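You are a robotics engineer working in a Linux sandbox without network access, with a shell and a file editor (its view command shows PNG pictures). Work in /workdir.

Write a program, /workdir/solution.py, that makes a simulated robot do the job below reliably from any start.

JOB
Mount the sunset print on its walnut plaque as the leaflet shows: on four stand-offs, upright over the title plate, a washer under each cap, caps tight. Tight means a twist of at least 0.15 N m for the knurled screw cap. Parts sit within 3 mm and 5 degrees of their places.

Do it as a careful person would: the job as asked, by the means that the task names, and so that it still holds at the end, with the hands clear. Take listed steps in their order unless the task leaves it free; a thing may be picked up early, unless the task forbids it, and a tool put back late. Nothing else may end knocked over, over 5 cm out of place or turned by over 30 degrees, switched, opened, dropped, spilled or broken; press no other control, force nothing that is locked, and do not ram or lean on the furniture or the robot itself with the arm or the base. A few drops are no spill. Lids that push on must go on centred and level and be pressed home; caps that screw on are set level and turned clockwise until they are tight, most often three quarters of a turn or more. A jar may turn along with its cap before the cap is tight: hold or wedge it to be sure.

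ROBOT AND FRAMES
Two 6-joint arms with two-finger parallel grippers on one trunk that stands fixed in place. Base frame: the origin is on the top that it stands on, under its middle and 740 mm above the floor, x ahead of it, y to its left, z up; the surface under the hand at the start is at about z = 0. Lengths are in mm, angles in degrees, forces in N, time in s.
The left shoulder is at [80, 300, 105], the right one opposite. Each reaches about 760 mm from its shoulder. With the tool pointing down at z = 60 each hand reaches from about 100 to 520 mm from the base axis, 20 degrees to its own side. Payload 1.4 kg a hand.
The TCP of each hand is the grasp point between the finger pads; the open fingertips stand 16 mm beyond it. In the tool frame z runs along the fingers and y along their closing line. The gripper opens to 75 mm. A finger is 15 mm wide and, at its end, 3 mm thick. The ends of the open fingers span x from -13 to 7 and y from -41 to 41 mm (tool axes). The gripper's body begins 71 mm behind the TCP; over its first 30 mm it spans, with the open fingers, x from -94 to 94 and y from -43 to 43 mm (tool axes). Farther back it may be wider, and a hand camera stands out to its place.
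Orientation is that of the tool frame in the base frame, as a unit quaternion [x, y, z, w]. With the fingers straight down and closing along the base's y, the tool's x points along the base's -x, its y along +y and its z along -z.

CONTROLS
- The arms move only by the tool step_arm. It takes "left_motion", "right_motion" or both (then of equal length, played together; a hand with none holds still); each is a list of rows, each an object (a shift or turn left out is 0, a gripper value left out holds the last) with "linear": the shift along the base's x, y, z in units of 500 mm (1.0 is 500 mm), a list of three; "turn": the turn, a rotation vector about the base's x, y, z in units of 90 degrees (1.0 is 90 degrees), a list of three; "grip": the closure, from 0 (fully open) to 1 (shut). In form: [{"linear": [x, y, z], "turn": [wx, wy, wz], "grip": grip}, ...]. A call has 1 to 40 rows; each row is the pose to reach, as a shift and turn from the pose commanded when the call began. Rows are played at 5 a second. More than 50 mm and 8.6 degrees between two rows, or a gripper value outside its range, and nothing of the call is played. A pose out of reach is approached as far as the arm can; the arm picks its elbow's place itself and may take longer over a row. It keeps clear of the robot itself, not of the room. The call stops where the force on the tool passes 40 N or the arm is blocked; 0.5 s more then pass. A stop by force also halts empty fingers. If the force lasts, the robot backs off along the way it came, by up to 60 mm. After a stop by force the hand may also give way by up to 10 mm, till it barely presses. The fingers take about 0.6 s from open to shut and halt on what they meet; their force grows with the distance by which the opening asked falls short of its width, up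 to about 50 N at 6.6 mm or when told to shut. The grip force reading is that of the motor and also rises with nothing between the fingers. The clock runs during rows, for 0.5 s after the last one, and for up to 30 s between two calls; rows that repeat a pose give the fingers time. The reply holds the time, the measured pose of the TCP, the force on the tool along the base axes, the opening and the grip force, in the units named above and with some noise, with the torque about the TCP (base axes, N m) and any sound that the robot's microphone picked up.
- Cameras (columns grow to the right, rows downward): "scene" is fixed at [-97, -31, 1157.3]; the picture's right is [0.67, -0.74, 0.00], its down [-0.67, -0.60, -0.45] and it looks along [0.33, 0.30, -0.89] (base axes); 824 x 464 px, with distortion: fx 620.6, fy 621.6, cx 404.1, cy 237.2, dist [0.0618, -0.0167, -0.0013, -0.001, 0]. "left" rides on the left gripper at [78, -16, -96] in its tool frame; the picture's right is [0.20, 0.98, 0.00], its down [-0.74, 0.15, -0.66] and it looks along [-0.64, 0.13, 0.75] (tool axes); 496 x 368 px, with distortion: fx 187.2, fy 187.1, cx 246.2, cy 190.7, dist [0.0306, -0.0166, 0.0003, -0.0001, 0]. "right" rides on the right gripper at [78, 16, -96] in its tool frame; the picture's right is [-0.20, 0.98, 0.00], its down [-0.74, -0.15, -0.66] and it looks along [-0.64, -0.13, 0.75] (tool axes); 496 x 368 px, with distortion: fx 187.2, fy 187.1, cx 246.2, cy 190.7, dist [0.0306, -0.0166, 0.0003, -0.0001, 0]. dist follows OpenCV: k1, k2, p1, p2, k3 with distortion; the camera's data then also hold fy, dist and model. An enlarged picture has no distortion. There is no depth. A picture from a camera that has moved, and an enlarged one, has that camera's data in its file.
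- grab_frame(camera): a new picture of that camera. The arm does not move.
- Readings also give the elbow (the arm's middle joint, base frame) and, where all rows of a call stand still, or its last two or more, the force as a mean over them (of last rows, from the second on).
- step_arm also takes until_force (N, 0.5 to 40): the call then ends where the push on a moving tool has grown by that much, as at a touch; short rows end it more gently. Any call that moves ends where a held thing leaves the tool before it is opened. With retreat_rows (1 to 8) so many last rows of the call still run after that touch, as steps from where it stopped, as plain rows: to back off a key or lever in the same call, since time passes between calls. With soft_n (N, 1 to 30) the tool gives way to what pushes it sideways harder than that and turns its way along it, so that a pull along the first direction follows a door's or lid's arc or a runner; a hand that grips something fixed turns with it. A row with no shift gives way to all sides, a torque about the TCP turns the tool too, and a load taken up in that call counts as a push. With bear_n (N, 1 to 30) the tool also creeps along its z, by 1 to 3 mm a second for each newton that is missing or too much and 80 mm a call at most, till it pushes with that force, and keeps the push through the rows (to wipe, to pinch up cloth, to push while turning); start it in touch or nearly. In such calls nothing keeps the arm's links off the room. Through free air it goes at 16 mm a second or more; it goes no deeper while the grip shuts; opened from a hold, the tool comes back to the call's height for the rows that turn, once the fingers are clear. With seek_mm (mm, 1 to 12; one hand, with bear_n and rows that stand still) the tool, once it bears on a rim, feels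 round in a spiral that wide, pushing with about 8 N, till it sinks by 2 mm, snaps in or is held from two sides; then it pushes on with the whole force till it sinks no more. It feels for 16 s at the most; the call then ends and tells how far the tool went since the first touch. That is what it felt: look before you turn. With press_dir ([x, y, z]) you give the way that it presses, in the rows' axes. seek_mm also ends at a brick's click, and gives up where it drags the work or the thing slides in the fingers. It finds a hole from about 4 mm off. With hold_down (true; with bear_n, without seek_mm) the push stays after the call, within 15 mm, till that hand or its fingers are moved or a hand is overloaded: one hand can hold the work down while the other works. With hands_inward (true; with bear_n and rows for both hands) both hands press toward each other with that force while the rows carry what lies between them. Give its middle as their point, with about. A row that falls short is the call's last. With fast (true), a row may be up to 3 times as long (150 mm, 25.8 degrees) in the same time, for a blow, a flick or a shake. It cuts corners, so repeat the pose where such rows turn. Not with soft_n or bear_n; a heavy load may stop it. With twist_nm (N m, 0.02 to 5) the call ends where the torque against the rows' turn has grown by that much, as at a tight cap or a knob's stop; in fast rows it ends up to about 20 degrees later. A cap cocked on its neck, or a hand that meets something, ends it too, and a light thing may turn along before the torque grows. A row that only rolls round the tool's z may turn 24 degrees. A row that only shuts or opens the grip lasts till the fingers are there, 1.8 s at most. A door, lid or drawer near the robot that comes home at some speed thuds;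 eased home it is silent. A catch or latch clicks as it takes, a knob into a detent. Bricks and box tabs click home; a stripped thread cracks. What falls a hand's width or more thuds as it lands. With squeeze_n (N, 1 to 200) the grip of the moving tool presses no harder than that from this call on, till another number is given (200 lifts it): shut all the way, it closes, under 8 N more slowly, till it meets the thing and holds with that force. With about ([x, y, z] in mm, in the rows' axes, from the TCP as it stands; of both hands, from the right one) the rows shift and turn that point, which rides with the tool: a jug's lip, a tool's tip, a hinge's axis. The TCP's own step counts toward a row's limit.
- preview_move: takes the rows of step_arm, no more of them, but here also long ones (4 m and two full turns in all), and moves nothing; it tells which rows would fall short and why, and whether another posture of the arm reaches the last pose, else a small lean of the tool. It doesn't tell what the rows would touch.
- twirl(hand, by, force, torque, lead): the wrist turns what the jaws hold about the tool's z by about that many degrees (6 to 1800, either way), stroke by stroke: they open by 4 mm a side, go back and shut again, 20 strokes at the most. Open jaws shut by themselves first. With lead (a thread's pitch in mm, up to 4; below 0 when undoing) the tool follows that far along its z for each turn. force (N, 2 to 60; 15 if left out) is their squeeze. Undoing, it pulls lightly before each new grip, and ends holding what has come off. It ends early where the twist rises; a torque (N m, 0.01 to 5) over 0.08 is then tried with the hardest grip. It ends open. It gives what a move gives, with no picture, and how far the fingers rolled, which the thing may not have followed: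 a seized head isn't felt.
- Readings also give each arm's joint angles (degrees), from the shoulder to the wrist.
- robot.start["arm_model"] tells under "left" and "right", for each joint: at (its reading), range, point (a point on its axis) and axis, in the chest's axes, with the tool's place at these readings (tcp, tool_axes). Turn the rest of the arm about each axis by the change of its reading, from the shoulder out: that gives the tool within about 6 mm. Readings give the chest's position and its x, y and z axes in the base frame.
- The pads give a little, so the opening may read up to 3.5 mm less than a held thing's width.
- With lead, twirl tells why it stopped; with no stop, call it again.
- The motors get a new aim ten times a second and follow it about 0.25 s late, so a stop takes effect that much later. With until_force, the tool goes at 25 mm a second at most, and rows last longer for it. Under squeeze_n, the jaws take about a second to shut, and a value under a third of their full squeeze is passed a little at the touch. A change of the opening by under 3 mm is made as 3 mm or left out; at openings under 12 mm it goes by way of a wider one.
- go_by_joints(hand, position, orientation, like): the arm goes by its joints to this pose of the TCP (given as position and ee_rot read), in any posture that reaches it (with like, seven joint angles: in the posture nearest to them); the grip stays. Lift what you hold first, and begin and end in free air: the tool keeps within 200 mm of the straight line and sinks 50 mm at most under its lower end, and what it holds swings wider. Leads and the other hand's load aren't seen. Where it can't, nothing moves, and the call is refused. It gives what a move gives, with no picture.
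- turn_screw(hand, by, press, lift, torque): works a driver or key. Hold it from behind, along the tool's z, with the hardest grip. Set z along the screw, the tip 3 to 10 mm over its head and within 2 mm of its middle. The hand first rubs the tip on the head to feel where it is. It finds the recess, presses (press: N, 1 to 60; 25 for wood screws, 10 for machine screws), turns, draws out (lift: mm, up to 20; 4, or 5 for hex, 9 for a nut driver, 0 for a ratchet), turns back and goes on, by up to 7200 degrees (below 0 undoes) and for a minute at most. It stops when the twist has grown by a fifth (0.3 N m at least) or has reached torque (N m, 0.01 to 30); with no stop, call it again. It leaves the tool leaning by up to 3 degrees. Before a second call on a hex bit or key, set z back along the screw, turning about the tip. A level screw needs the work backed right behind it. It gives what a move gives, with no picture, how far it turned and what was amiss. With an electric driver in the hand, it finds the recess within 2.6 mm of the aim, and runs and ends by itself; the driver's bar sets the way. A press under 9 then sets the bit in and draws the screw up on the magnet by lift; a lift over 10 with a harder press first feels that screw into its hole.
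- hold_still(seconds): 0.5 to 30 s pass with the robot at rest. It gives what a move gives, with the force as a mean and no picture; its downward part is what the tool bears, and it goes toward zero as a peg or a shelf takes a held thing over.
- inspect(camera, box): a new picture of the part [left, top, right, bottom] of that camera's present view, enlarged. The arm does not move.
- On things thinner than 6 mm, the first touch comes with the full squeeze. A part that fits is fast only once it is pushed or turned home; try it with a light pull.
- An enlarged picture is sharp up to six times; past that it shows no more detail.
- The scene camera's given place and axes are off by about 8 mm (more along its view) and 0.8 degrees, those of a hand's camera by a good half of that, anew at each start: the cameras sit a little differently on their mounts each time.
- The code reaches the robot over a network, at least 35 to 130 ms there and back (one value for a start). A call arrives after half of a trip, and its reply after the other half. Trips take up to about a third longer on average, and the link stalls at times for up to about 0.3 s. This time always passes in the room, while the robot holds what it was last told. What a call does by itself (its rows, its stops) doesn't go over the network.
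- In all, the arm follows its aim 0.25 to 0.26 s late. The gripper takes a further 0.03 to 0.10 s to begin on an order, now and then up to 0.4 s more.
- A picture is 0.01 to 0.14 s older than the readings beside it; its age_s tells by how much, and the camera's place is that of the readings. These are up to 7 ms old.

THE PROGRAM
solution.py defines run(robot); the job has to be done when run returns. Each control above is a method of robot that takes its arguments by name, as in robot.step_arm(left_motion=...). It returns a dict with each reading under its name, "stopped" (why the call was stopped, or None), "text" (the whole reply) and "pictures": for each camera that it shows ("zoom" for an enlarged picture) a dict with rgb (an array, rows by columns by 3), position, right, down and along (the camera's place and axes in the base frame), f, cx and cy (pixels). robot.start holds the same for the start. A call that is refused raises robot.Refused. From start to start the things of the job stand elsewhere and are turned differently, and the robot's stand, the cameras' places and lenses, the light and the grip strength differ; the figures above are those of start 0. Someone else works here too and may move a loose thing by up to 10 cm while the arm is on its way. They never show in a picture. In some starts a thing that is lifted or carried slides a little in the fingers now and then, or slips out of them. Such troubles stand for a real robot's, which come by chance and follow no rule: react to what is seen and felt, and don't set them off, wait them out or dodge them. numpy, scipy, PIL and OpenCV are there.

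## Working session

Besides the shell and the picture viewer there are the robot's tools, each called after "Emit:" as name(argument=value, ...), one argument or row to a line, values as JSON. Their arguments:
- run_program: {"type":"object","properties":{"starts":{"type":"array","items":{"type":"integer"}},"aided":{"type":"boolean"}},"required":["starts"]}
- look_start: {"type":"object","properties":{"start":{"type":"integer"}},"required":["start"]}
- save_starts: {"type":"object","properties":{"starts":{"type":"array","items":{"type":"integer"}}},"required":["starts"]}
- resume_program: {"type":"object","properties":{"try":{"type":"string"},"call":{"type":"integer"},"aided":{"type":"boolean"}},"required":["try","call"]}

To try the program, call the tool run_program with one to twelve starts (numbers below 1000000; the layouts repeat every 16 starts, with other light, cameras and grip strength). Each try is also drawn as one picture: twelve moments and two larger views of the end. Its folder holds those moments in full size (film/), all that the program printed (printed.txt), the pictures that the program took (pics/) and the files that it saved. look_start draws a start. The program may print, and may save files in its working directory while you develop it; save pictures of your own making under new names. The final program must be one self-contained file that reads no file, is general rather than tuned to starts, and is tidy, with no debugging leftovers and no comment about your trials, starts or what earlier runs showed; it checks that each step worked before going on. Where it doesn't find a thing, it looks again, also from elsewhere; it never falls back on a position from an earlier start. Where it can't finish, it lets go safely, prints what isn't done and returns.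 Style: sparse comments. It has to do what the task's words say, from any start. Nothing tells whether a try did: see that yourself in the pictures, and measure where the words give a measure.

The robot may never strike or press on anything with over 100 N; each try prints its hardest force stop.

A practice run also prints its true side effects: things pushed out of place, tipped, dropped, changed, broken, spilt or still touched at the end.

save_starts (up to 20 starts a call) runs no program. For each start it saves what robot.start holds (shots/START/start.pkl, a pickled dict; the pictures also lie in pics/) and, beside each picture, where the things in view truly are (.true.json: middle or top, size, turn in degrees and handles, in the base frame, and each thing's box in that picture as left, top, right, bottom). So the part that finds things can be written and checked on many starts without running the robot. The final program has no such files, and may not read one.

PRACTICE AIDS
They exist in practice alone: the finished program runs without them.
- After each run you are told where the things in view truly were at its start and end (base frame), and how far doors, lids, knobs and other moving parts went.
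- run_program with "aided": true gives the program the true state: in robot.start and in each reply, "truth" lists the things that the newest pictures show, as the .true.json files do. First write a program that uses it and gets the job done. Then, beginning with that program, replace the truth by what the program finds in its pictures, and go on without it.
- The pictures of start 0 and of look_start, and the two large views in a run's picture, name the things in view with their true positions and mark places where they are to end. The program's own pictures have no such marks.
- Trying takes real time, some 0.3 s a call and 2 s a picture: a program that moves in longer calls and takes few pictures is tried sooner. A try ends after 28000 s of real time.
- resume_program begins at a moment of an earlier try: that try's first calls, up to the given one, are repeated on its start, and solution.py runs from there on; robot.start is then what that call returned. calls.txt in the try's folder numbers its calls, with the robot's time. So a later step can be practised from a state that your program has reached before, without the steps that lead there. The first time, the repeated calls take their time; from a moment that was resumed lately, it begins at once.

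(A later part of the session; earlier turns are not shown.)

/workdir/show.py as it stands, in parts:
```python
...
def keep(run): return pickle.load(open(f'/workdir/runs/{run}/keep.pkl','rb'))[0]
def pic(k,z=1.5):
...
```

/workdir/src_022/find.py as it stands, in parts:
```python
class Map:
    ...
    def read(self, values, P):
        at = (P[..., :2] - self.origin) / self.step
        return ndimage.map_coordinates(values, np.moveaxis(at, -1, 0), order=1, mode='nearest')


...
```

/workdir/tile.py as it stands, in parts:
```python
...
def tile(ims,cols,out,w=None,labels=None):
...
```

```bash
cd /workdir && cat src/sheet.py
```

```text
DEPTH, GAP, TILTS, STEEP = 17., 22., (3., 6., 10., 14., 18., 24., 30.), 12.
SHEET = vec(*((x, y, z) for x in np.linspace(-1, 1, 7) * PRINT[0] for y in np.linspace(-1, 1, 5) * PRINT[1] for z in (-1, 0)))
FACE = vec(*((x, 0., z) for z in range(16, -30, -3) for x in np.linspace(.75 * (z - 25), 7, 6)))


class Pinch:
    """A way to hold the print by its faces. T is the tool's pose in the print's frame."""

    def __init__(self, arm, edge, offset, angle, flip):
        E, z, y = pose(rz(90 * edge)), rz(angle) @ vec(1, 0, 0), UP * flip
        tip = vec(DEPTH - PRINT[edge % 2], offset, -.5)
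        self.arm, self.T, self.spot = arm, E @ pose(np.c_[np.cross(y, z), y, z], tip - 16 * z), app(E, tip - 8 * z)
        self.cost, self.snags = (angle / 50) ** 2 + (offset / 70) ** 2 + 1.5 * (flip != arm.chain.sign), 0
        self.name = arm.side[0], edge, offset, angle, flip * arm.chain.sign  #D


class Sheet(Thing):
    """The print as it rides on a carrier, an arm or the plaque. The belief keeps how it has shifted about a pivot."""
    weight, top = 2., 60.

    def __init__(self, at, carrier, T, pivot, sigma):
        self.belief, self.model, self.at, self.uses = carrier.belief, print_model, at, np.r_[at, carrier.at]
        self.carrier, self.T, self.pivot = carrier, T, pivot
        self.belief.reset(at, np.zeros(6), sigma)

    def held(self, x=None):
        return self.T @ moved(pose(p=self.pivot), (self.belief.x if x is None else x)[self.at]) @ pose(p=-self.pivot)

    def pose(self, x=None):
        return self.carrier.pose(x) @ self.held(x)

    def points(self):
        return app(self.held(), SHEET)

    @staticmethod
    def visible(P, view):
        """The share of the print's rim that this picture shows."""
        return view.clear(view.project(app(P, np.concatenate([e.P for e in print_model(UP, None)])))).mean()

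    def locate(self, view, turns=(0.,)):
        """Learns from this picture, trying the print turned by these angles about the pivot. Gives the fit or None."""
        for turn in turns:
            fit = self.measure(view, None, self.pose() @ pose(rz(turn), self.pivot) @ pose(p=-self.pivot))
            print(f'      sheet {turn} {fit.share():.2f} {fit.hits()}', gap(fit.T, self.pose()))  #D
            if self.accept(fit):
                return fit
        return None


class Lie:
    """The print at P on a support of some size, over whose far edge it tips when lifted at a spot."""

    def __init__(self, P, support=None, size=HOLES[2]):
        self.P, self.support, self.size = P, P if support is None else support, size

    def hinge(self, spot):
        """That edge, as a pose with x away from the spot; None if the print would tip over a corner."""
        middle = app(inv(self.support), self.P[:3, 3])
        way = (middle - app(inv(self.support) @ self.P, spot))[:2]
        reach = (np.sign(way) * self.size[:2] - middle[:2]) / (way + 1e-9)
        k = int(np.where(reach > 0, reach, np.inf).argmin())
        if abs(middle[:2] + way * reach[k])[1 - k] > self.size[1 - k] - 8:
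            return None
        return self.support @ pose(rz(90 * k + 180 * (way[k] < 0))) @ pose(p=(self.size[k], 0, middle[2] - 1))

    def tool(self, tilt, T, spot, lift=None):
        """The pose of a tool that holds the print, tipped by tilt, as T; or its edge, with the print tipped only by lift."""
        H = self.hinge(spot)
        held, now = (H @ pose(ry(a)) @ inv(H) @ self.P for a in (tilt, tilt if lift is None else min(lift, tilt)))
        return shifted(held @ T, app(now, spot) - app(held, spot))

    def stations(self, tilt, T, spot):
        """Tool poses: holding the tipped print, round the edge of the lying one, and drawn back from that."""
        flat, normal = self.tool(tilt, T, spot, 0.), self.P[:3, 2]
        return self.tool(tilt, T, spot), flat, shifted(flat, -27 * unit(flat[:3, 2] - normal * (normal @ flat[:3, 2])))

    def play(self, tool):
        """How far the open fingers stay from the print's faces."""
        T = inv(self.P) @ tool
        sides = [(app(T, FACE + (0, s * GAP / 2, 0)) + .5 * UP) * (1, 1, s * np.sign(T[2, 1])) for s in (-1, 1)]
        return min(P[within(P, PRINT, 3), 2].min(initial=9.) for P in sides)


class Mounting:
    """Brings the print from its rest onto the studs."""
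    YAWS, SLIP = np.arange(0., 360., 15.), vec(6., 6., .5, 1.5, 1.5, 3.)

    def __init__(self, scene):
        self.scene, self.at = scene, scene.belief.add(np.zeros(6), np.ones(6))
        self.lie, self.table, self.pinch, self.then, self.retreat = None, None, None, None, None
        self.lost, self.searches, self.empty = False, 0, 0.
        self.pinches = [Pinch(arm, edge, offset, angle, flip) for arm in scene.arms for edge in range(4)
                        for offset in ((-55, -28, 0, 28, 55) if edge % 2 else (-20, 0, 20))
                        for angle in range(-60, 61, 15) for flip in (1, -1)]

    def step(self):
        """Does what comes next. Tells whether the print is mounted."""
        arm = self.scene.holder()
        if self.scene.mounted:
            return True
        if self.lost:
            self.find()
        elif arm is None:
            self.take()
        elif self.then is None:
            self.hang(arm)
        else:
            self.lay_back(arm, self.then)
        return self.scene.mounted

    def holds(self, arm):
        """The print is too thin to show in the opening, but the motor presses harder on it than on nothing."""
        return arm.squeeze > 1.15 * self.empty

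    def recover(self):
        if self.retreat:
            self.lost = not self.scene.mounted
            self.let_go(*self.retreat)
            self.draw_back()
        arm = self.scene.holder()
        if arm and not self.holds(arm):
            arm.hold, self.lost = None, True
        self.scene.recover()
        if arm and arm.hold:
            self.pinch.snags += 1
            if self.pinch.snags > 2:
                self.then = self.way_back()

    def give_up(self):
        if arm := self.scene.holder():
            self.lay_back(arm, self.way_back())

    def way_back(self):
        """The yaw at which the held print is most easily laid on its rest."""
        self.furnish(self.pinch.arm)
        return min(self.YAWS, key=lambda yaw: self.effort(self.pinch, self.on_rest(yaw))[0])

    def on_studs(self, z=47.):
        return Lie(self.scene.plaque.pose() @ pose(p=vec(*SEAT[:2], z)))

    def on_rest(self, yaw):
        rest = self.scene.rest
        return Lie(pose(rz(yaw), rest[:3, 3] + PRINT[2] * UP), rest, REST)

    def lying(self):
        return self.lie or Lie(self.scene.print.pose(), self.scene.rest, REST)

    def furnish(self, arm):
        scene = self.scene
        scene.furnish(arm, idle=False)
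        scene.room.blocks = [block for block in scene.room.blocks if block[1] is not PRINT]

    def effort(self, pinch, lie, scale=16.):
        """The cost of making or giving up this pinch, and the tilt that it takes."""
        best, arm = (np.inf, None), pinch.arm
        if lie.hinge(pinch.spot) is None or np.linalg.norm(app(lie.P @ pinch.T, Chain.HAND) - arm.chain.base) > 620:
            return best
        for tilt in TILTS:
            if (tilt / scale) ** 2 < best[0]:
                held, flat, back = lie.stations(tilt, pinch.T, pinch.spot)
                tools = flat, back, held, moved(flat, gap(back, flat) / 2), shifted(held, 25 * UP), shifted(back, 25 * UP)
                if (cost := (tilt / scale) ** 2 + self.scene.strain(arm, tools, GAP, 2.5)) < best[0]:
                    best = min(best, (cost + (max(0., 6 - lie.play(flat)) / 1.5) ** 2, tilt), key=lambda b: b[0])
        return best

    def awkward(self, pinch, lie, tilt):
        """The cost of threading the print with a folded wrist, or with the arm between it and the fixed camera."""
        arm, held, view = pinch.arm, lie.tool(tilt, pinch.T, pinch.spot), self.scene.overhead.given.bare()
        q = arm.solve(held)
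        self.scene.overhead.place(view)
        shown = Sheet.visible(held @ inv(pinch.T), view.covered(arm_hulls(arm, q, 1.)))
        return (max(0., abs(q[4]) - 55) / 15) ** 2 + (max(0., .75 - shown) / .2) ** 2

    def efforts(self, lie, threading=False):
        out = []
        for arm in self.scene.arms:
            self.furnish(arm)
            for pinch in (p for p in self.pinches if p.arm is arm):
                cost, tilt = self.effort(pinch, lie, 12. if threading else 16.)
                out.append(cost + (self.awkward(pinch, lie, tilt) if threading and tilt else 0.))
        return np.array(out)

    def plan(self):
        """The best pinch, and the yaw at which to lay the print back on its rest for another one, if any."""
        own = vec(*(pinch.cost + 2 * pinch.snags for pinch in self.pinches))
        start, end = own + self.efforts(self.lying()), self.efforts(self.on_studs(), True)
        rest, yaws = end, [None] * len(end)
        if (start + end).min() > 6:
            if self.table is None:
                self.table = np.array([self.efforts(self.on_rest(yaw)) for yaw in self.YAWS])
            for _ in range(3):
                again = 2 + self.table + (self.table + own + rest).min(1)[:, None]
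                rest = np.minimum(end, again.min(0))
            yaws = [None if e <= r else yaw for e, r, yaw in zip(end, rest, self.YAWS[again.argmin(0)])]
        best = int((start + rest).argmin())
        print('print plan', self.pinches[best].name, yaws[best], f'{own[best]:.1f} {start[best]:.1f} {end[best]:.1f} {rest[best]:.1f}')  #D
        if not np.isfinite((start + rest)[best]):
            raise Setback('the print cannot be grasped where it lies')
        return self.pinches[best], yaws[best]

    def poses(self, pinch, lie, T, scale=16.):
        self.furnish(pinch.arm)
        tilt = self.effort(pinch, lie, scale)[1]
        if tilt is None:
            raise Setback('there is no room to hold the print there')
        return tilt, lie.stations(tilt, T, pinch.spot)

    def confirm(self, arm, with_rest=True):
        """Looks whether the print lies as believed. If not, its rest may have been moved with it."""
        scene, before = self.scene, self.scene.print.pose()
        wide, far = arm.look(), scene.overhead.zoom(before[:3, 3], 420)
        fits = [scene.print.watch(view) for view in (far, wide)]
        print('  print seen', [fit and (round(fit.share(), 2), int(fit.hits())) for fit in fits], gap(scene.print.pose(), before))  #D
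        if not any(fits):
            self.lost, self.table = not scene.print.find([scene.overhead.look(), wide]), None
            if with_rest:
                scene.rest = scene.print.pose() @ inv(before) @ scene.rest
            raise Setback('the print is not where it was')

    def take(self):
        scene = self.scene
        self.pinch, self.then = pinch, _ = self.plan()
        arm = pinch.arm
        scene.park(scene.other(arm))
        pinch.snags += .5
        tilt, (held, flat, back) = self.poses(pinch, self.lying(), pinch.T)
        scene.travel(arm, leaning(arm, shifted(back, 45 * UP)), GAP)
        arm.grip(0., 7, squeeze_n=200)
        self.empty = arm.squeeze
        arm.grip(GAP, 3)
        if self.lie is None:
            self.confirm(arm)
            tilt, (held, flat, back) = self.poses(pinch, self.lying(), pinch.T)
        lifted = [self.lying().tool(tilt, pinch.T, pinch.spot, lift) for lift in np.arange(STEEP, 31., 6.)]
        pinch.snags += .5
        arm.slide(back, within=2.)
        self.retreat = arm, flat, back
        arm.slide(flat, within=2.)
        arm.slide(lifted[0], within=3.)
        arm.grip(0., 7)
        print(f'  shut {arm.width:.1f} {arm.squeeze:.0f}/{self.empty:.0f} tilt {tilt}', gap(arm.tool(), lifted[0]), arm.force)  #D
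        if not self.holds(arm):
            raise Setback('the fingers missed the print')
        arm.hold, self.retreat = Sheet(self.at, arm, inv(pinch.T), pinch.spot, self.SLIP), None
        if scene.print in scene.things:
            scene.things.remove(scene.print)
        arm.follow([q for a, b in zip(lifted, lifted[1:] + [shifted(held, 30 * UP)]) for q in arm.straight(b, a) or [None]], 12.)
        self.measure(arm, False)
        pinch.snags -= 1

    def overview(self, arm, P, plaque):
        """A picture of the print near P from the fixed camera. If asked, the plaque is looked at as well."""
        scene = self.scene
        far = scene.overhead.zoom(scene.plaque.pose()[:3, 3] + 30 * UP if plaque else P[:3, 3], 420)
        if plaque:
            wide = arm.look()
            scene.belief.loosen(scene.plaque.at, NUDGE)
            fits = [scene.plaque.watch(view.covered([app(P, SHEET * (1.04, 1.06, 1.))])) for view in (far, wide)]
            print('    plaque', [fit and (round(fit.share(), 2), int(fit.hits())) for fit in fits])  #D
            arm.robot.stash('sheet', wide, P=P, plaque=self.scene.plaque.pose(), stack=list(self.scene.stack))  #D
            if not any(fits):
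                scene.find_plaque(arm)
                raise Setback('the plaque is not where it was')
        scene.overhead.place(far)
        return far

    def measure(self, arm, plaque=True):
        """Finds how the print sits in the fingers."""
        sheet = arm.hold
        if not self.holds(arm):
            raise Setback('the print has left the fingers')
        sheet.belief.loosen(self.at, self.SLIP * (.1, .1, .2, .2, .2, .1))
        view = self.overview(arm, sheet.pose(), plaque)
        fit = sheet.locate(view)
        if fit is None and Sheet.visible(sheet.pose(), view) > .3:
            sheet.belief.loosen(self.at, self.SLIP * 1.5)
            fit = sheet.locate(view, (0., 7., -7., 15., -15., 25., -25.))
        arm.robot.stash('sheet', view, P=sheet.pose(), plaque=self.scene.plaque.pose(), stack=list(self.scene.stack))  #D
        print('    sheet', sheet.belief.x[self.at], f'vis {Sheet.visible(sheet.pose(), view):.2f}')  #D
        if fit is None and plaque:
            raise Setback('the held print is not to be seen')

    def carry(self, arm, T):
        goal = next((q for h in (35, 25, 15) if arm.chain.room(q := arm.solve(shifted(T, h * UP))) > 1), None)
        if goal is None:
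            raise Setback('a pose is out of reach')
        self.scene.travel(arm, goal)

    def let_go(self, arm, flat, back):
        arm.hold, self.retreat = None, (arm, flat, back)
        arm.grip(GAP, 3)
        arm.slide(flat, 5., within=2.5)

    def draw_back(self):
        (arm, _, back), self.retreat = self.retreat, None
        arm.slide(back, 8.)
        arm.follow([leaning(arm, shifted(back, 45 * UP))], 20.)

    def lay_back(self, arm, yaw):
        """Lays the print on its rest. The fingers stay shut while it is so steep that it would slide."""
        scene, lie, T, spot = self.scene, self.on_rest(yaw), inv(arm.hold.held()), self.pinch.spot
        tilt, (held, flat, back) = self.poses(self.pinch, lie, T)
        self.carry(arm, held)
        self.measure(arm, False)
        T = inv(arm.hold.held())
        held, flat, back = lie.stations(tilt, T, spot)
        arm.slide(shifted(held, 10 * UP), within=3.)
        for lift in np.arange(min(30., max(tilt, STEEP)), STEEP - 1, -6.):
            arm.slide(lie.tool(tilt, T, spot, lift), 6.)
        self.let_go(arm, flat, back)
        self.lie = None
        scene.belief.reset(scene.print.at, (*lie.P[:2, 3], yaw), (4., 4., 3.))
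        scene.things.append(scene.print)
        self.draw_back()
        self.confirm(arm, False)
        print('  laid back', gap(scene.print.pose(), lie.P))  #D

    def hang(self, arm):
        """Threads the tipped print on the two far studs, then lowers its near edge."""
        scene, sheet, pinch, top = self.scene, arm.hold, self.pinch, STUDS[0, 2]
        tilt, _ = self.poses(pinch, self.on_studs(), pinch.T, 12.)
        hinge = self.on_studs().hinge(pinch.spot)
        far, seeming = np.abs(app(inv(hinge) @ self.on_studs().P, HOLES)[:, 0]) < 1, np.zeros(3)

        def stations(z):
            lie = self.on_studs(z)
            return lie.stations(tilt, inv(sheet.held()), pinch.spot)

        def holes():
            return app(sheet.held(), HOLES[far] - .5 * UP)

        def studs():
            return app(scene.plaque.pose(), STUDS[far]) + seeming

        self.carry(arm, stations(top)[0])
        self.measure(arm)
        sight = studs().mean(0) - scene.overhead.camera()[:3, 3]
        for trial in np.outer((0., 0., 0., 1.8, -1.8), unit(sight * (1, 1, 0))):
            arm.slide(stations(top + 9)[0], within=3.)
            for n in range(4):
                arm.line_up(holes(), studs() + trial, 8., .9, 4.)
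                self.measure(arm)
                off = arm.misses(holes(), studs() + trial)
                print('    off', off.round(1).tolist(), arm.q)  #D
                if np.linalg.norm(off[:, :2], axis=1).max() < 1.1 + .1 * n:
                    break
            arm.dip(holes()[off[:, 2].argmax()], studs()[0, 2] - 7.)
            self.measure(arm)
            off = app(arm.tool(), holes()) - studs()
            print('  dip', off.round(1).tolist(), arm.aim - arm.q, arm.force)  #D
            if off[:, 2].max() < -3.:
                break
            # a hole rests on its stud, so any height that it seems to have is an error in depth of the fixed camera
            seeming += sight / sight[2] * np.clip(min(off[:, 2], key=abs), -2., 2.)
            arm.dip(holes().mean(0), top + 9.)
        else:
            raise Setback('the print does not go on the studs')
        _, flat, back = stations(47.)
        self.let_go(arm, flat, back)
        for _ in range(4):
            P = self.seated(arm, far)
            if scene.mounted:
                break
            aside = (app(scene.plaque.pose(), STUDS) - app(P, HOLES))[~far].mean(0) * (1, 1, 0)
            arm.slide(shifted(flat, 19 * UP), 6.)
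            flat, back = (shifted(T, np.clip(aside, -4, 4)) for T in (flat, back))
            arm.slide(shifted(flat, 19 * UP), within=1.)
            arm.slide(flat, 5.)
        self.lie, self.retreat = Lie(P), (arm, flat, back)
        self.draw_back()

    def seated(self, arm, far):
        """Finds the print on the studs, and notes it as mounted if it lies on the stand-offs."""
        scene, pivot, tries = self.scene, HOLES[far].mean(0), []
        view = self.overview(arm, self.on_studs(SEAT[2]).P, True)
        for rise in (0., 11.3):
            tilt = rotv(unit(np.cross(UP, pivot)) * math.degrees(rise / np.linalg.norm(2 * pivot)))
            T = pose(tilt, SEAT + pivot) @ pose(p=-pivot)
            sheet = Sheet(self.at, scene.plaque, T, pivot, (1., 1., .7, .5, .5, 1.))
            fit = sheet.measure(view)
            tries.append((fit.hits(), T))
            print('  seated?', rise, round(fit.share(), 2), int(fit.hits()), gap(fit.T, sheet.pose()))  #D
        sheet = Sheet(self.at, scene.plaque, max(tries, key=lambda t: t[0])[1], pivot, (1.5, 1.5, 1.5, 1.5, 1.5, 1.5))
        fit = sheet.locate(view)
        off = app(sheet.held(), HOLES) - STUDS
        print('  holes', off.round(1).tolist())  #D
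        arm.robot.stash('seated', view, P=sheet.pose(), plaque=scene.plaque.pose(), stack=list(self.scene.stack))  #D
        if fit and off[:, 2].max() < -5 and np.abs(off[:, :2]).max() < 4:
            scene.mounted, scene.stack = True, [SEAT[2]] * 4
        return sheet.pose()

    def find(self):
        """Searches for the print, which may lie anyhow."""
        scene, best = self.scene, None
        if scene.print in scene.things:
            scene.things.remove(scene.print)
        for arm in scene.arms:
            scene.park(arm)
        views = [scene.overhead.look()]
        if self.searches:
            views += scene.search()
        self.searches += 1
        (x, y, yaw), _ = matches(views, print_pattern, 40., count=1)[0]
        arm = min(scene.arms, key=lambda a: math.dist(a.chain.base[:2], (x, y)))
        scene.regard(arm, vec(x, y, 40.), 260.)
        views = [arm.look()]
        (x, y, yaw), _ = matches(views, print_pattern, 40., count=1)[0]
        scene.regard(arm, vec(x, y, 40.), 230.)
        views.append(arm.look())
        for view, thing in itertools.product(views, scene.things):
            scene.follow(thing, view)
        for view in views:
            arm.place(view)
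        for z, lean in itertools.product((41., 22., 55.), (vec(0, 0, 0), *(15 * circle(4)))):
            T = pose(rz(yaw) @ rotv(lean), views[0].on_plane(views[0].project(vec(x, y, 40.)), z))
            fit = track(views, print_model, T, doubt((15., 15., 15.), 10.), (24, 14, 8, 4, 2))
            best = fit if best is None or fit.hits() > best.hits() else best
        print(f'  found print {best.share():.2f} {best.hits()}', best.T[:3, 3], best.T[:3, 2])  #D
        for view in views: arm.robot.stash('sheet', view, P=best.T, plaque=None)  #D
        if best.share() < .55 or best.hits() < 100:
            raise Setback('the print is not to be seen')
        self.lost, self.lie, self.searches, P = False, Lie(best.T), 0, best.T
        off = app(P, HOLES) - app(scene.plaque.pose(), STUDS)
        if off[:, 2].max() < -5 and np.abs(off[:, :2]).max() < 4:
            scene.mounted, scene.stack = True, [SEAT[2]] * 4
        elif P[2, 2] > .998 and abs(P[2, 3] - PRINT[2]) < 4 and scene.support(P[:3, 3]) != PLAQUE[2]:
            self.lie, self.table = None, None
            scene.belief.reset(scene.print.at, (*P[:2, 3], heading(P[:3, 0])), (2., 2., 1.))
            scene.things.append(scene.print)
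            if not within(app(inv(scene.rest), P[:3, 3]), REST):
                scene.rest = pose(scene.rest[:3, :3], (*P[:2, 3], 0.))
```

```bash
cd /workdir && cat dev.py exp/base.py exp/full.py exp/fullx.py exp/upto.py res.sh ed.py show.py t1.py world.py; ls runs
```

```text
import json,pickle,glob,os,sys,time
for f in 'kin cam edge things belief arm find parts room scene hands sheet caps'.split()+os.environ.get('MORE','').split():
    exec(compile(open(f'/workdir/src/{f}.py').read(),f'/workdir/src/{f}.py','exec'))
from tile import tile
np.set_printoptions(precision=2,suppress=True,linewidth=170)
def loadpic(path):
    d=json.load(open(path[:-4]+'.json'));d['rgb']=cv2.imread(path)[:,:,::-1].copy();return d
def load(path): return View(loadpic(path))
def draw(v,T,model,z=2,im=None,col=(255,255,0)):
    if im is None: im=cv2.resize((v.rgb[:,:,::-1]*(.6+.4*v.open[...,None])).astype(np.uint8),None,fx=z,fy=z,interpolation=cv2.INTER_CUBIC)
    eye=app(inv(T),v.T[:3,3])
    for e in model(eye,v):
        if not len(e.P):continue
        P,_=e.seen_from(eye);px=v.pix(app(inv(v.T)@T,P))
        for p in px[v.clear(px)]: cv2.circle(im,tuple(np.round(((p+.5)*z-.5)*16).astype(int).tolist()),14,col,-1,cv2.LINE_AA,4)
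    return im
class Fake: pass
def survey_data(d):
    """arms and views of a logged survey run"""
    L=pickle.load(open(d+'/log.pkl','rb'));r=Fake();r.start=dict(L[0]['out']);r.start['pictures']={c:loadpic(f'{d}/pics/000_{c}.png') for c in ('left','right')}
    B=Belief();arms={s:Arm(r,s,B) for s in ('left','right')};views={s:[arms[s].make_view(r.start['pictures'][s])] for s in arms}
    files={s:sorted(glob.glob(f'{d}/pics/*_{s}.png'))[1:] for s in arms};cmd={s:a.chain.fk(a.q) for s,a in arms.items()};truth={}
    for e in L:
        for t in e['out'].get('truth') or []: truth[(t['name'],tuple(t['centre']))]=t
        if e['name']=='step_arm':
            for s,a in arms.items():
                if s+'_motion' in e['args']:
                    w=e['args'][s+'_motion'][-1];cmd[s]=moved(cmd[s],np.r_[vec(*w['linear'])*500,vec(*w['turn'])*90]);a.aim=a.chain.ik(cmd[s]);a.note(e['out'])
        if e['name']=='grab_frame':
            s=e['args']['camera'];p=loadpic(files[s].pop(0));a=arms[s];a.q=a.chain.ik(View(p).T@inv(a.mount));views[s].append(a.make_view(p))
    return r,B,arms,views,list(truth.values())
def unstash(k):
    v=View.__new__(View);v.__dict__.update(k['view']);v.rgb=cv2.imdecode(v.jpg,1);v.open=cv2.imdecode(v.mask,0).astype(np.float32);v.img=(v.rgb*v.gain).astype(np.float32);return v
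def _set(v,d):
    v.__dict__.update(d)
    if 'img' not in d: v.img=(v.rgb*v.gain).astype(np.float32);v.open=np.unpackbits(v.open)[:v.h*v.w].reshape(v.h,v.w).astype(np.float32)
def _copy(v):
    c=View.__new__(View);c.__dict__.update(v.__dict__);return c
View.__setstate__,View.__copy__=_set,_copy
def ck(run,tag='Mounting',n=0):
    fs=sorted(glob.glob(f'/workdir/runs/{run}/ck_*_{tag}.pkl'),key=lambda f:int(f.split('ck_')[1].split('_')[0])) if isinstance(tag,str) else glob.glob(f'/workdir/runs/{run}/ck_{tag}_*.pkl')
    path=fs[n]
    class U(pickle.Unpickler):
        def persistent_load(_,k): return Fake() if k=='robot' else cv2.imread(os.path.dirname(path)+'/'+k) if k.endswith('.png') else globals().get(k,Fake)
    return U(open(path,'rb')).load()
RUNS={0:'023_start16',2:'022_start2',3:'023_start19',4:'023_start20',5:'023_start21',6:'022_start6',7:'023_start23',8:'022_start8',9:'023_start25',11:'023_start27',12:'023_start28',14:'023_start30',15:'023_start31'}
def layout(s):
    if s in RUNS: return ck(RUNS[s])[0]
    S=ck({1:'023_start17',10:'023_start26',13:'022_start13'}[s],'Hardware',-1)[0];S.stack=[39.]*4;S.parts=[p for p in S.parts if p.kind is not BARREL];return S


import pickle,time,traceback,os,io,sys,glob
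np.set_printoptions(precision=2,suppress=True,linewidth=170)
T0=time.time();LIMIT=45;CAPS=4
class Enough(Exception): pass
import builtins
DBG=[]
def print(*a,**k):
    if not DBG: DBG.append(open('dbg.txt','w'))
    builtins.print(*a,file=DBG[0],flush=True)
    if str(a[0]).startswith(('Not done','ENOUGH')): builtins.print(*a)
class Log:
    def __init__(s,robot):
        s.r=robot; s.log=[]; s.start=robot.start; s.Refused=robot.Refused; s.tag=None; s.truth={}; s.keep=[]
        s.log.append(dict(name='start',args={},out={k:v for k,v in robot.start.items() if k!='pictures'},tag=None)); s.first=0; s.imgs={}
    def __getattr__(s,n):
        def f(**k):
            if time.time()-T0>LIMIT*60: raise Enough('real time is up')
            try: o=getattr(s.r,n)(**k)
            except s.Refused as e:
                s.log.append(dict(name=n,args=k,out=None,tag=str(e)));print('  ! refused',e);raise
            for t in o.get('truth') or []: s.truth[(t['name'],tuple(t['centre']))]=t
            s.log.append(dict(name=n,args=k,out={a:b for a,b in o.items() if a!='pictures'},tag=s.tag))
            if o['stopped'] or 'out of reach' in o['text']: print('  !',s.n(),n,o['stopped'],[l[:200] for l in o['text'].split('\n') if 'reach' in l])
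            for l in o['text'].split('\n'):
                if 'sound' in l or 'heard' in l: print('  ~',s.n(),l[:150])
            return o
        return f
    def n(s): return s.first+len(s.log)-1
    def stash(s,tag,v,keep=False,**k):
        if not keep: v.source.place(v)
        d={a:b for a,b in v.__dict__.items() if a not in('source','img','rgb','open')}
        d['jpg']=cv2.imencode('.png',v.rgb)[1];d['mask']=cv2.imencode('.png',v.open.astype(np.uint8))[1]
        s.keep.append(dict(tag=tag,view=d,lens=v.source.lens() if hasattr(v.source,'lens') else None,call=s.n(),**k))
    def save(s):
        pickle.dump(s.log,open('log.pkl','wb'));pickle.dump((s.keep,list(s.truth.values())),open('keep.pkl','wb'))
    def names(s): return {id(v):k for k,v in globals().items() if isinstance(v,(type,Kind,type(run))) and getattr(v,'__module__',None)==run.__module__ or k in('PRINT','UP')}
    def checkpoint(s,tag,state):
        names=s.names()
        class P(pickle.Pickler):
            def persistent_id(_,o):
                if o is s: return 'robot'
                if isinstance(o,np.ndarray) and o.dtype==np.uint8 and o.ndim==3:
                    if id(o) not in s.imgs:
                        s.imgs[id(o)]=(o,f'ck_img{len(s.imgs)}.png');cv2.imwrite(s.imgs[id(o)][1],o)
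                    return s.imgs[id(o)][1]
                return names.get(id(o))
        S=state[0] if isinstance(state,tuple) else state
        with open(f'ck_{s.n()}_{tag}.pkl','wb') as f: P(f).dump(state)
        if tag!=s.tag: print(f'== {tag} call {s.n()} cpu {time.process_time():.0f} real {(time.time()-T0)/60:.1f}')
        s.tag=tag
        if tag=='Caps' and state[1][0][1].placed is None and 4-len(state[1][0][1].studs)>=CAPS: raise Enough('caps')
    def restore(s,path):
        class U(pickle.Unpickler):
            def persistent_load(_,k): return s if k=='robot' else cv2.imread(os.path.dirname(path)+'/'+k) if k.endswith('.png') else globals()[k]
        s.first=int(os.path.basename(path).split('_')[1])
        return U(open(path,'rb')).load()
def _get(v):
    d=dict(v.__dict__);del d['img'];d['open']=np.packbits(v.open>0);return d
def _set(v,d):
    v.__dict__.update(d)
    if 'img' not in d: v.img=(v.rgb*v.gain).astype(np.float32);v.open=np.unpackbits(v.open)[:v.h*v.w].reshape(v.h,v.w).astype(np.float32)
def _copy(v):
    c=View.__new__(View);c.__dict__.update(v.__dict__);return c
View.__getstate__,View.__setstate__,View.__copy__=_get,_set,_copy
real_run=globals().get('run')
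def run(robot):
    r=Log(robot)
    try: main(r)
    except Enough as e: print('ENOUGH',e,r.n(),f'{(time.time()-T0)/60:.0f} min')
    except Exception: print(traceback.format_exc());raise
    finally: print('END',r.n(),f'{(time.time()-T0)/60:.1f} min cpu {time.process_time():.0f}');r.save()
def show(tag,o): print('>>',tag,'|',' / '.join(l for l in o['text'].split('\n') if not l.startswith(('right_','chest','left_elbow','left_joint','left_ee','left_pos')))[:500])
EXPERIMENT=False
def experiment(S,arm,k,lean,y0):
    for sq,way in((20,1),(32,1),(200,1),(200,-1)):
        a=y0-30*(way<0)
        if way<0: S.swing(arm,k,lean,y0,a,51.5,45.)
        arm.grip(0.,5,squeeze_n=sq);out=[];g=arm.robot.log[-1]['out'][arm.side+'_grip_force']
        for d in(1,2,3,4,6,9,14):
            arm.follow([arm.solve(S.around(k,a-way*d,lean,51.))],45.)
            out.append((d,round(wrap(a-heading(-arm.tool()[:3,0])),1),round((arm.aim-arm.q)[5],2),round(arm.torque[2],2)))
        print('  EXP',sq,way,g,' '.join(f'[{a:.0f} {b:.1f} {c:.2f} {d:.2f}]' for a,b,c,d in out))
        arm.grip(S.WIDE,3)
        S.swing(arm,k,lean,a-way*14,y0,51.5,45.)
UNTIL=0
def main(r): real_run(r)
UNTIL=0
EXPERIMENT=True;CAPS=1;LIMIT=42
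def main(r): real_run(r)
UNTIL=3
def main(r): real_run(r)
#!/bin/bash
# ./res.sh RUN CALL [UNTIL]: build a solution that resumes from the checkpoint of that call
cd /workdir; f=$(ls /workdir/runs/$1/ck_$2_*.pkl | tail -1)
cat > exp/res.py <<F
UNTIL=${3:-0}
def main(r): finish(*r.restore('$f'))
F
./build.sh res; echo $f
def sub(path, a, b, n=1):
    s=open(path).read()
    assert a in s, (path, a)
    open(path,'w').write(s.replace(a,b) if n==0 else s.replace(a,b,n))
def cut(path, a, b, new):
    s=open(path).read(); i=s.index(a); j=len(s) if b is None else s.index(b,i)
    open(path,'w').write(s[:i]+new+s[j:])
import sys
exec(open('/workdir/dev.py').read())
def keep(run): return pickle.load(open(f'/workdir/runs/{run}/keep.pkl','rb'))[0]
def pic(k,z=1.5):
    v=unstash(k);t=k['tag']
    K={'barrel':BARREL,'washer':WASHER,'cap':CAP}
    im=None
    if t in('examine','check','cap'): im=draw(v,k['T'],K[k['kind']].model,z)
    if t=='sight':
        im=draw(v,k['plaque'],lambda e,w:plaque_model(e,w,k['stack'],k['mounted']),z) if k['plaque'] is not None else draw(v,np.eye(4),lambda e,w:[],z)
        w=v.bare();w.T=k['lens'];im=draw(w,k['H'],K[k['kind']].model,z,im,(0,0,255))
    if t=='lost': im=draw(v,k['plaque'],lambda e,w:plaque_model(e,w,k['stack'],k['mounted']),z)
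    if t in('sheet','seated'):
        im=draw(v,k['P'],print_model,z)
        if k['plaque'] is not None: im=draw(v,k['plaque'],lambda e,w:plaque_model(e,w,k['stack'],False),z,im,(0,0,255))
    if im is None: im=draw(v,np.eye(4),lambda e,w:[],z)
    return im
if __name__=='__main__':
    Ks=[k for k in keep(sys.argv[1]) if k['tag'] in sys.argv[2].split(',')]
    print([(i,k['call']) for i,k in enumerate(Ks)])
    if len(sys.argv)>3:
        idx=eval('np.r_['+sys.argv[3]+']');cols=int(sys.argv[4]) if len(sys.argv)>4 else 3
        tile([pic(Ks[i]) for i in idx],cols,'/workdir/v/a.png',1700,[f"{i} {Ks[i]['tag']} {Ks[i]['call']}" for i in idx])
exec(open('dev.py').read())
for s in range(16):
    S=layout(s);M=Mounting(S);own=vec(*(p.cost for p in M.pinches));t=time.time()
    a,b=M.efforts(M.lying()),M.efforts(M.on_studs(51.))
    def best(c,lie,arm=None):
        c=c+own+np.array([0 if arm in(None,p.arm.side) else np.inf for p in M.pinches]);i=c.argmin();p=M.pinches[i];M.furnish(p.arm)
        return f'{p.name[0]}{p.name[1]},{p.name[2]},{p.name[3]},{p.name[4]:.0f} c{c[i]:.1f} t{M.effort(p,lie)[1]:.0f}' if np.isfinite(c[i]) else '-'
    i=(a+b+own).argmin();p=M.pinches[i];M.furnish(p.arm)
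    print(s,'| start',best(a,M.lying(),'left'),'/',best(a,M.lying(),'right'),'| end',best(b,M.on_studs(51.),'left'),'/',best(b,M.on_studs(51.),'right'),f'| direct {(a+b+own)[i]:.1f}',M.effort(p,M.lying())[1],M.effort(p,M.on_studs(51.))[1],f'{time.time()-t:.0f}s')
# offline scene from the truth of a layout
class W: pass
def truth_of(s):
    T={}
    for f in glob.glob(f'shots/{s}/pics/*.true.json')+glob.glob(f'shots/{s}/*.true.json'):
        d=json.load(open(f))
        for t in (d if isinstance(d,list) else d.get('things',d)): T[(t['name'],tuple(t['centre']))]=t
    for f in glob.glob(f'runs/01[012]_start{s}/keep.pkl'):
        for t in pickle.load(open(f,'rb'))[1]:
            if not any(n==t['name'] and np.linalg.norm(np.subtract(c,t['centre']))<110*('cap' not in n and 'barrel' not in n and 'washer' not in n)+15 for n,c in T): T[(t['name'],tuple(t['centre']))]=t
    return list(T.values())
def world(s):
    r=Fake();r.start=pickle.load(open(f'shots/{s}/start.pkl','rb'));S=Scene(r);T=truth_of(s)
    S.belief.x[S.left.at[:9]]=0;S.belief.x[S.right.at[:9]]=0
    for th,n in((S.plaque,'walnut plaque'),(S.board,'hardware board'),(S.print,'sunset metal print')):
        for t in T:
            if t['name']==n: S.belief.x[th.at]=(*t['centre'][:2],t['yaw']);th.known=True
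    for t in T:
        for k in(BARREL,WASHER,CAP):
            if k.name in t['name'] and t['size'][0]<25:
                p=Part(vec(*t['centre']));p.votes[k]=1.;p.tilt=t['tilt'];S.parts.append(p)
    R=S.room;R.wall=S.print.pose()[1,3]+275;R.open=R.open*0+99
    Ls=[t for t in T if t['name']=='leaflet'];ys=R.grid.xy[0,:,1];fr=0*ys+720
    for t in Ls: fr[np.abs(ys-t['centre'][1])<226]=t['centre'][0]-100
    R.fronts=fr;S.leaf=[t['centre'][:2] for t in Ls]
    for a in S.arms: a.q=a.aim=vec(-75.*a.chain.sign,-6.,106.,76.,0.,-60.*a.chain.sign)
    return S
002_start1
003_start13
004_start13
005_start13
006_start13
007_start13
008_start13
009_start13
010_start0
010_start1
010_start2
010_start3
010_start4
010_start5
010_start6
010_start7
011_start1
012_start10
012_start11
012_start12
012_start13
012_start14
012_start15
012_start4
012_start8
012_start9
013_start0
014_start0
015_start0
016_start0
017_start0
018_start0
018_start1
018_start2
019_start0
019_start13
019_start14
020_start0
021_start0
022_start0
022_start1
022_start10
022_start13
022_start14
022_start2
022_start3
022_start4
022_start6
022_start7
022_start8
022_start9
023_start16
023_start17
023_start19
023_start20
023_start21
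023_start23
023_start25
023_start26
023_start27
023_start28
023_start30
023_start31
```

View /workdir/start0/pics/000_scene.png

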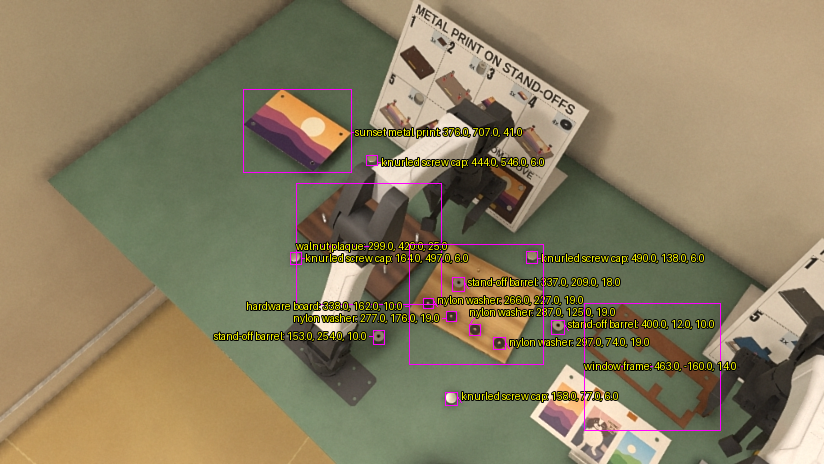

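```bash
cd /workdir && grep -v '^    ' runs/023_start17/dbg.txt | cut -c1-170 | tail -42; python3 show.py 023_start17 examine; python3 show.py 023_start26 examine
```

```text
SETBACK the barrel is not where it was ['step', 'pick', 'examine']
pick barrel left [437.1  185.23   6.  ] 0.5 of 2
  seen barrel 0.65 [-12.02  -0.58   3.88] [-1.    0.   -0.01]
  seen cap 0.54 [-6.39 -0.52  2.26] [-1.    0.01 -0.  ]
SETBACK the barrel is not where it was ['step', 'pick', 'examine']
pick barrel left [436.64 184.39   6.  ] 0.5 of 2
  seen barrel 0.65 [-11.6    0.08   4.31] [-1.    0.   -0.01]
  seen cap 0.51 [-11.13   0.21  -2.17] [-0.18 -0.15  0.97]
SETBACK the barrel is not where it was ['step', 'pick', 'examine']
pick barrel left [436.25 184.44   6.  ] 0.5 of 2
  seen barrel 0.65 [-11.11   0.09   4.14] [-1.    0.   -0.01]
  seen cap 0.52 [-6.71 -0.64  2.14] [-1.    0.01  0.  ]
SETBACK the barrel is not where it was ['step', 'pick', 'examine']
pick barrel left [436.37 184.95   6.  ] 0.5 of 2
  seen barrel 0.63 [-11.23  -0.57   4.07] [-1.    0.   -0.01]
  seen cap 0.52 [-11.86   0.18  -1.42] [-0.17 -0.16  0.97]
SETBACK the barrel is not where it was ['step', 'pick', 'examine']
pick barrel left [436.46 183.73   6.  ] 0.5 of 2
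  seen barrel 0.64 [-11.41   0.6    4.5 ] [-1.    0.01 -0.01]
  seen cap 0.52 [-6.38 -0.48  1.91] [-1.    0.01  0.  ]
SETBACK the barrel is not where it was ['step', 'pick', 'examine']
pick barrel left [435.87 185.07   6.  ] 0.5 of 2
  seen barrel 0.68 [-10.8   -0.96   4.76] [-1.  0. -0.]
  seen cap 0.52 [-12.63   0.34  -1.45] [-0.18 -0.16  0.97]
SETBACK the barrel is not where it was ['step', 'pick', 'examine']
pick barrel left [437.22 183.88   6.  ] 0.5 of 2
  seen barrel 0.62 [-12.03   0.09   4.73] [-1.    0.   -0.01]
SETBACK the barrel is not where it was ['step', 'pick', 'examine']
pick barrel left [427.42 185.1    6.  ] 0.5 of 2
  seen barrel 0.63 [-2.2  -1.04  4.88] [ 1.   -0.01  0.01]
  seen cap 0.51 [-6.33 -0.15  1.63] [-1.  0.  0.]
SETBACK the barrel is not where it was ['step', 'pick', 'examine']
pick barrel left [437.07 184.26   6.  ] 0.5 of 2
  seen barrel 0.67 [-12.27  -0.23   5.11] [ 1.   -0.01  0.  ]
  seen cap 0.52 [-6.32 -0.06  1.4 ] [-1.  0.  0.]
SETBACK the barrel is not where it was ['step', 'pick', 'examine']
pick barrel left [436.5  184.01   6.  ] 0.5 of 2
  seen barrel 0.67 [-11.3    0.08   4.83] [-1.  0. -0.]
  seen cap 0.53 [-10.62   0.44  -3.01] [-0.09 -0.07  0.99]
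SETBACK the barrel is not where it was ['step', 'pick', 'examine']
Not done: the stand-offs, the print, the washers, the caps (the barrel is not where it was).
END 190 7.2 min cpu 57
[(0, 30), (1, 52), (2, 76), (3, 98), (4, 101), (5, 104), (6, 107), (7, 110), (8, 115), (9, 118), (10, 123), (11, 126), (12, 131), (13, 134), (14, 139), (15, 142), (16, 147), (17, 150), (18, 155), (19, 158), (20, 163), (21, 168), (22, 171), (23, 176), (24, 179), (25, 184), (26, 187)]
[(0, 28), (1, 53), (2, 76), (3, 79), (4, 105), (5, 108), (6, 111), (7, 114), (8, 119), (9, 124), (10, 127), (11, 132), (12, 137), (13, 142), (14, 147), (15, 152), (16, 157), (17, 162), (18, 167), (19, 172)]
```

```bash
cd /workdir && cat > t.py <<'E'
exec(open('show.py').read().split("if __name__")[0])
A=[k for k in keep('023_start17') if k['tag']=='examine'];B=[k for k in keep('023_start26') if k['tag']=='examine']
L=[A[3],A[9],A[10],B[4],B[8],B[9]]
tile([pic(k,1.2) for k in L],3,'/workdir/v/a.png',1500,[f"{k['kind']} {k['call']}" for k in L])
E
python3 t.py; grep -v '^    ' runs/023_start26/dbg.txt | cut -c1-170 | sed -n 20,50p
```

```text
  seen barrel 0.97 [0.45 2.93 1.12] [-0.  0.  1.]
  seen barrel 0.87 [-0.12  0.15 -0.36] [-0. -0.  1.]
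  shut 19.6 [ 0.39 -0.41 -0.03  0.07 -0.08 -0.27] [-0.2 -1.   3.1]
seat 2 90 -22.1
  dip 6.3 [ 0.16  0.85  0.15 -0.05  0.55 -0.66] [ 0.5 -0.5  0.4]
  check 0.81 62 z 30.2 [-0.16  0.15  0.67  0.28  0.02 -0.01]
pick barrel left [456.96 255.57   6.  ] 0.5 of 5
  seen cap 0.94 [ 2.89  2.57 -0.57] [ 0.   -0.03  1.  ]
pick barrel left [495.48 320.62   6.  ] 0.7 of 4
  seen cap 0.89 [ 1.51  2.54 -0.54] [ 0.01 -0.02  1.  ]
pick barrel left [208.68  91.1    6.  ] 0.8 of 3
  seen cap 0.91 [-0.49  2.87 -0.25] [-0.01 -0.    1.  ]
pick barrel left [119.12 110.23   6.  ] 0.5 of 2
  seen cap 0.90 [ 1.   -0.14 -0.05] [-0.02  0.02  1.  ]
pick barrel left [454.95  17.68   6.  ] 1.3 of 1
  seen barrel 0.42 [-3.76  2.98  3.42] [-0.93  0.37  0.03]
SETBACK the barrel is not where it was ['step', 'pick', 'examine']
pick barrel left [450.63  21.8    6.  ] 1.7 of 1
  seen barrel 0.69 [-0.55 -0.62  4.97] [-0.91  0.41 -0.01]
  seen barrel 0.39 [-0.32  0.48  0.42] [ 0.01 -0.05  1.  ]
SETBACK the barrel is not where it was ['step', 'pick', 'examine']
pick barrel left [461.35  16.04   6.  ] 1.0 of 1
  seen barrel 0.50 [-9.35  4.02  5.12] [ 0.91 -0.41 -0.  ]
SETBACK the barrel is not where it was ['step', 'pick', 'examine']
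pick barrel left [451.64  21.38   6.  ] 1.6 of 1
  seen barrel 0.58 [-1.56 -0.2   4.84] [ 0.91 -0.41  0.01]
SETBACK the barrel is not where it was ['step', 'pick', 'examine']
pick barrel left [455.27  18.72   6.  ] 1.2 of 1
  seen barrel 0.56 [-4.66  3.36  1.59] [ 0.93 -0.35 -0.1 ]
SETBACK the barrel is not where it was ['step', 'pick', 'examine']
pick barrel left [451.58  20.42   6.  ] 1.6 of 1
```

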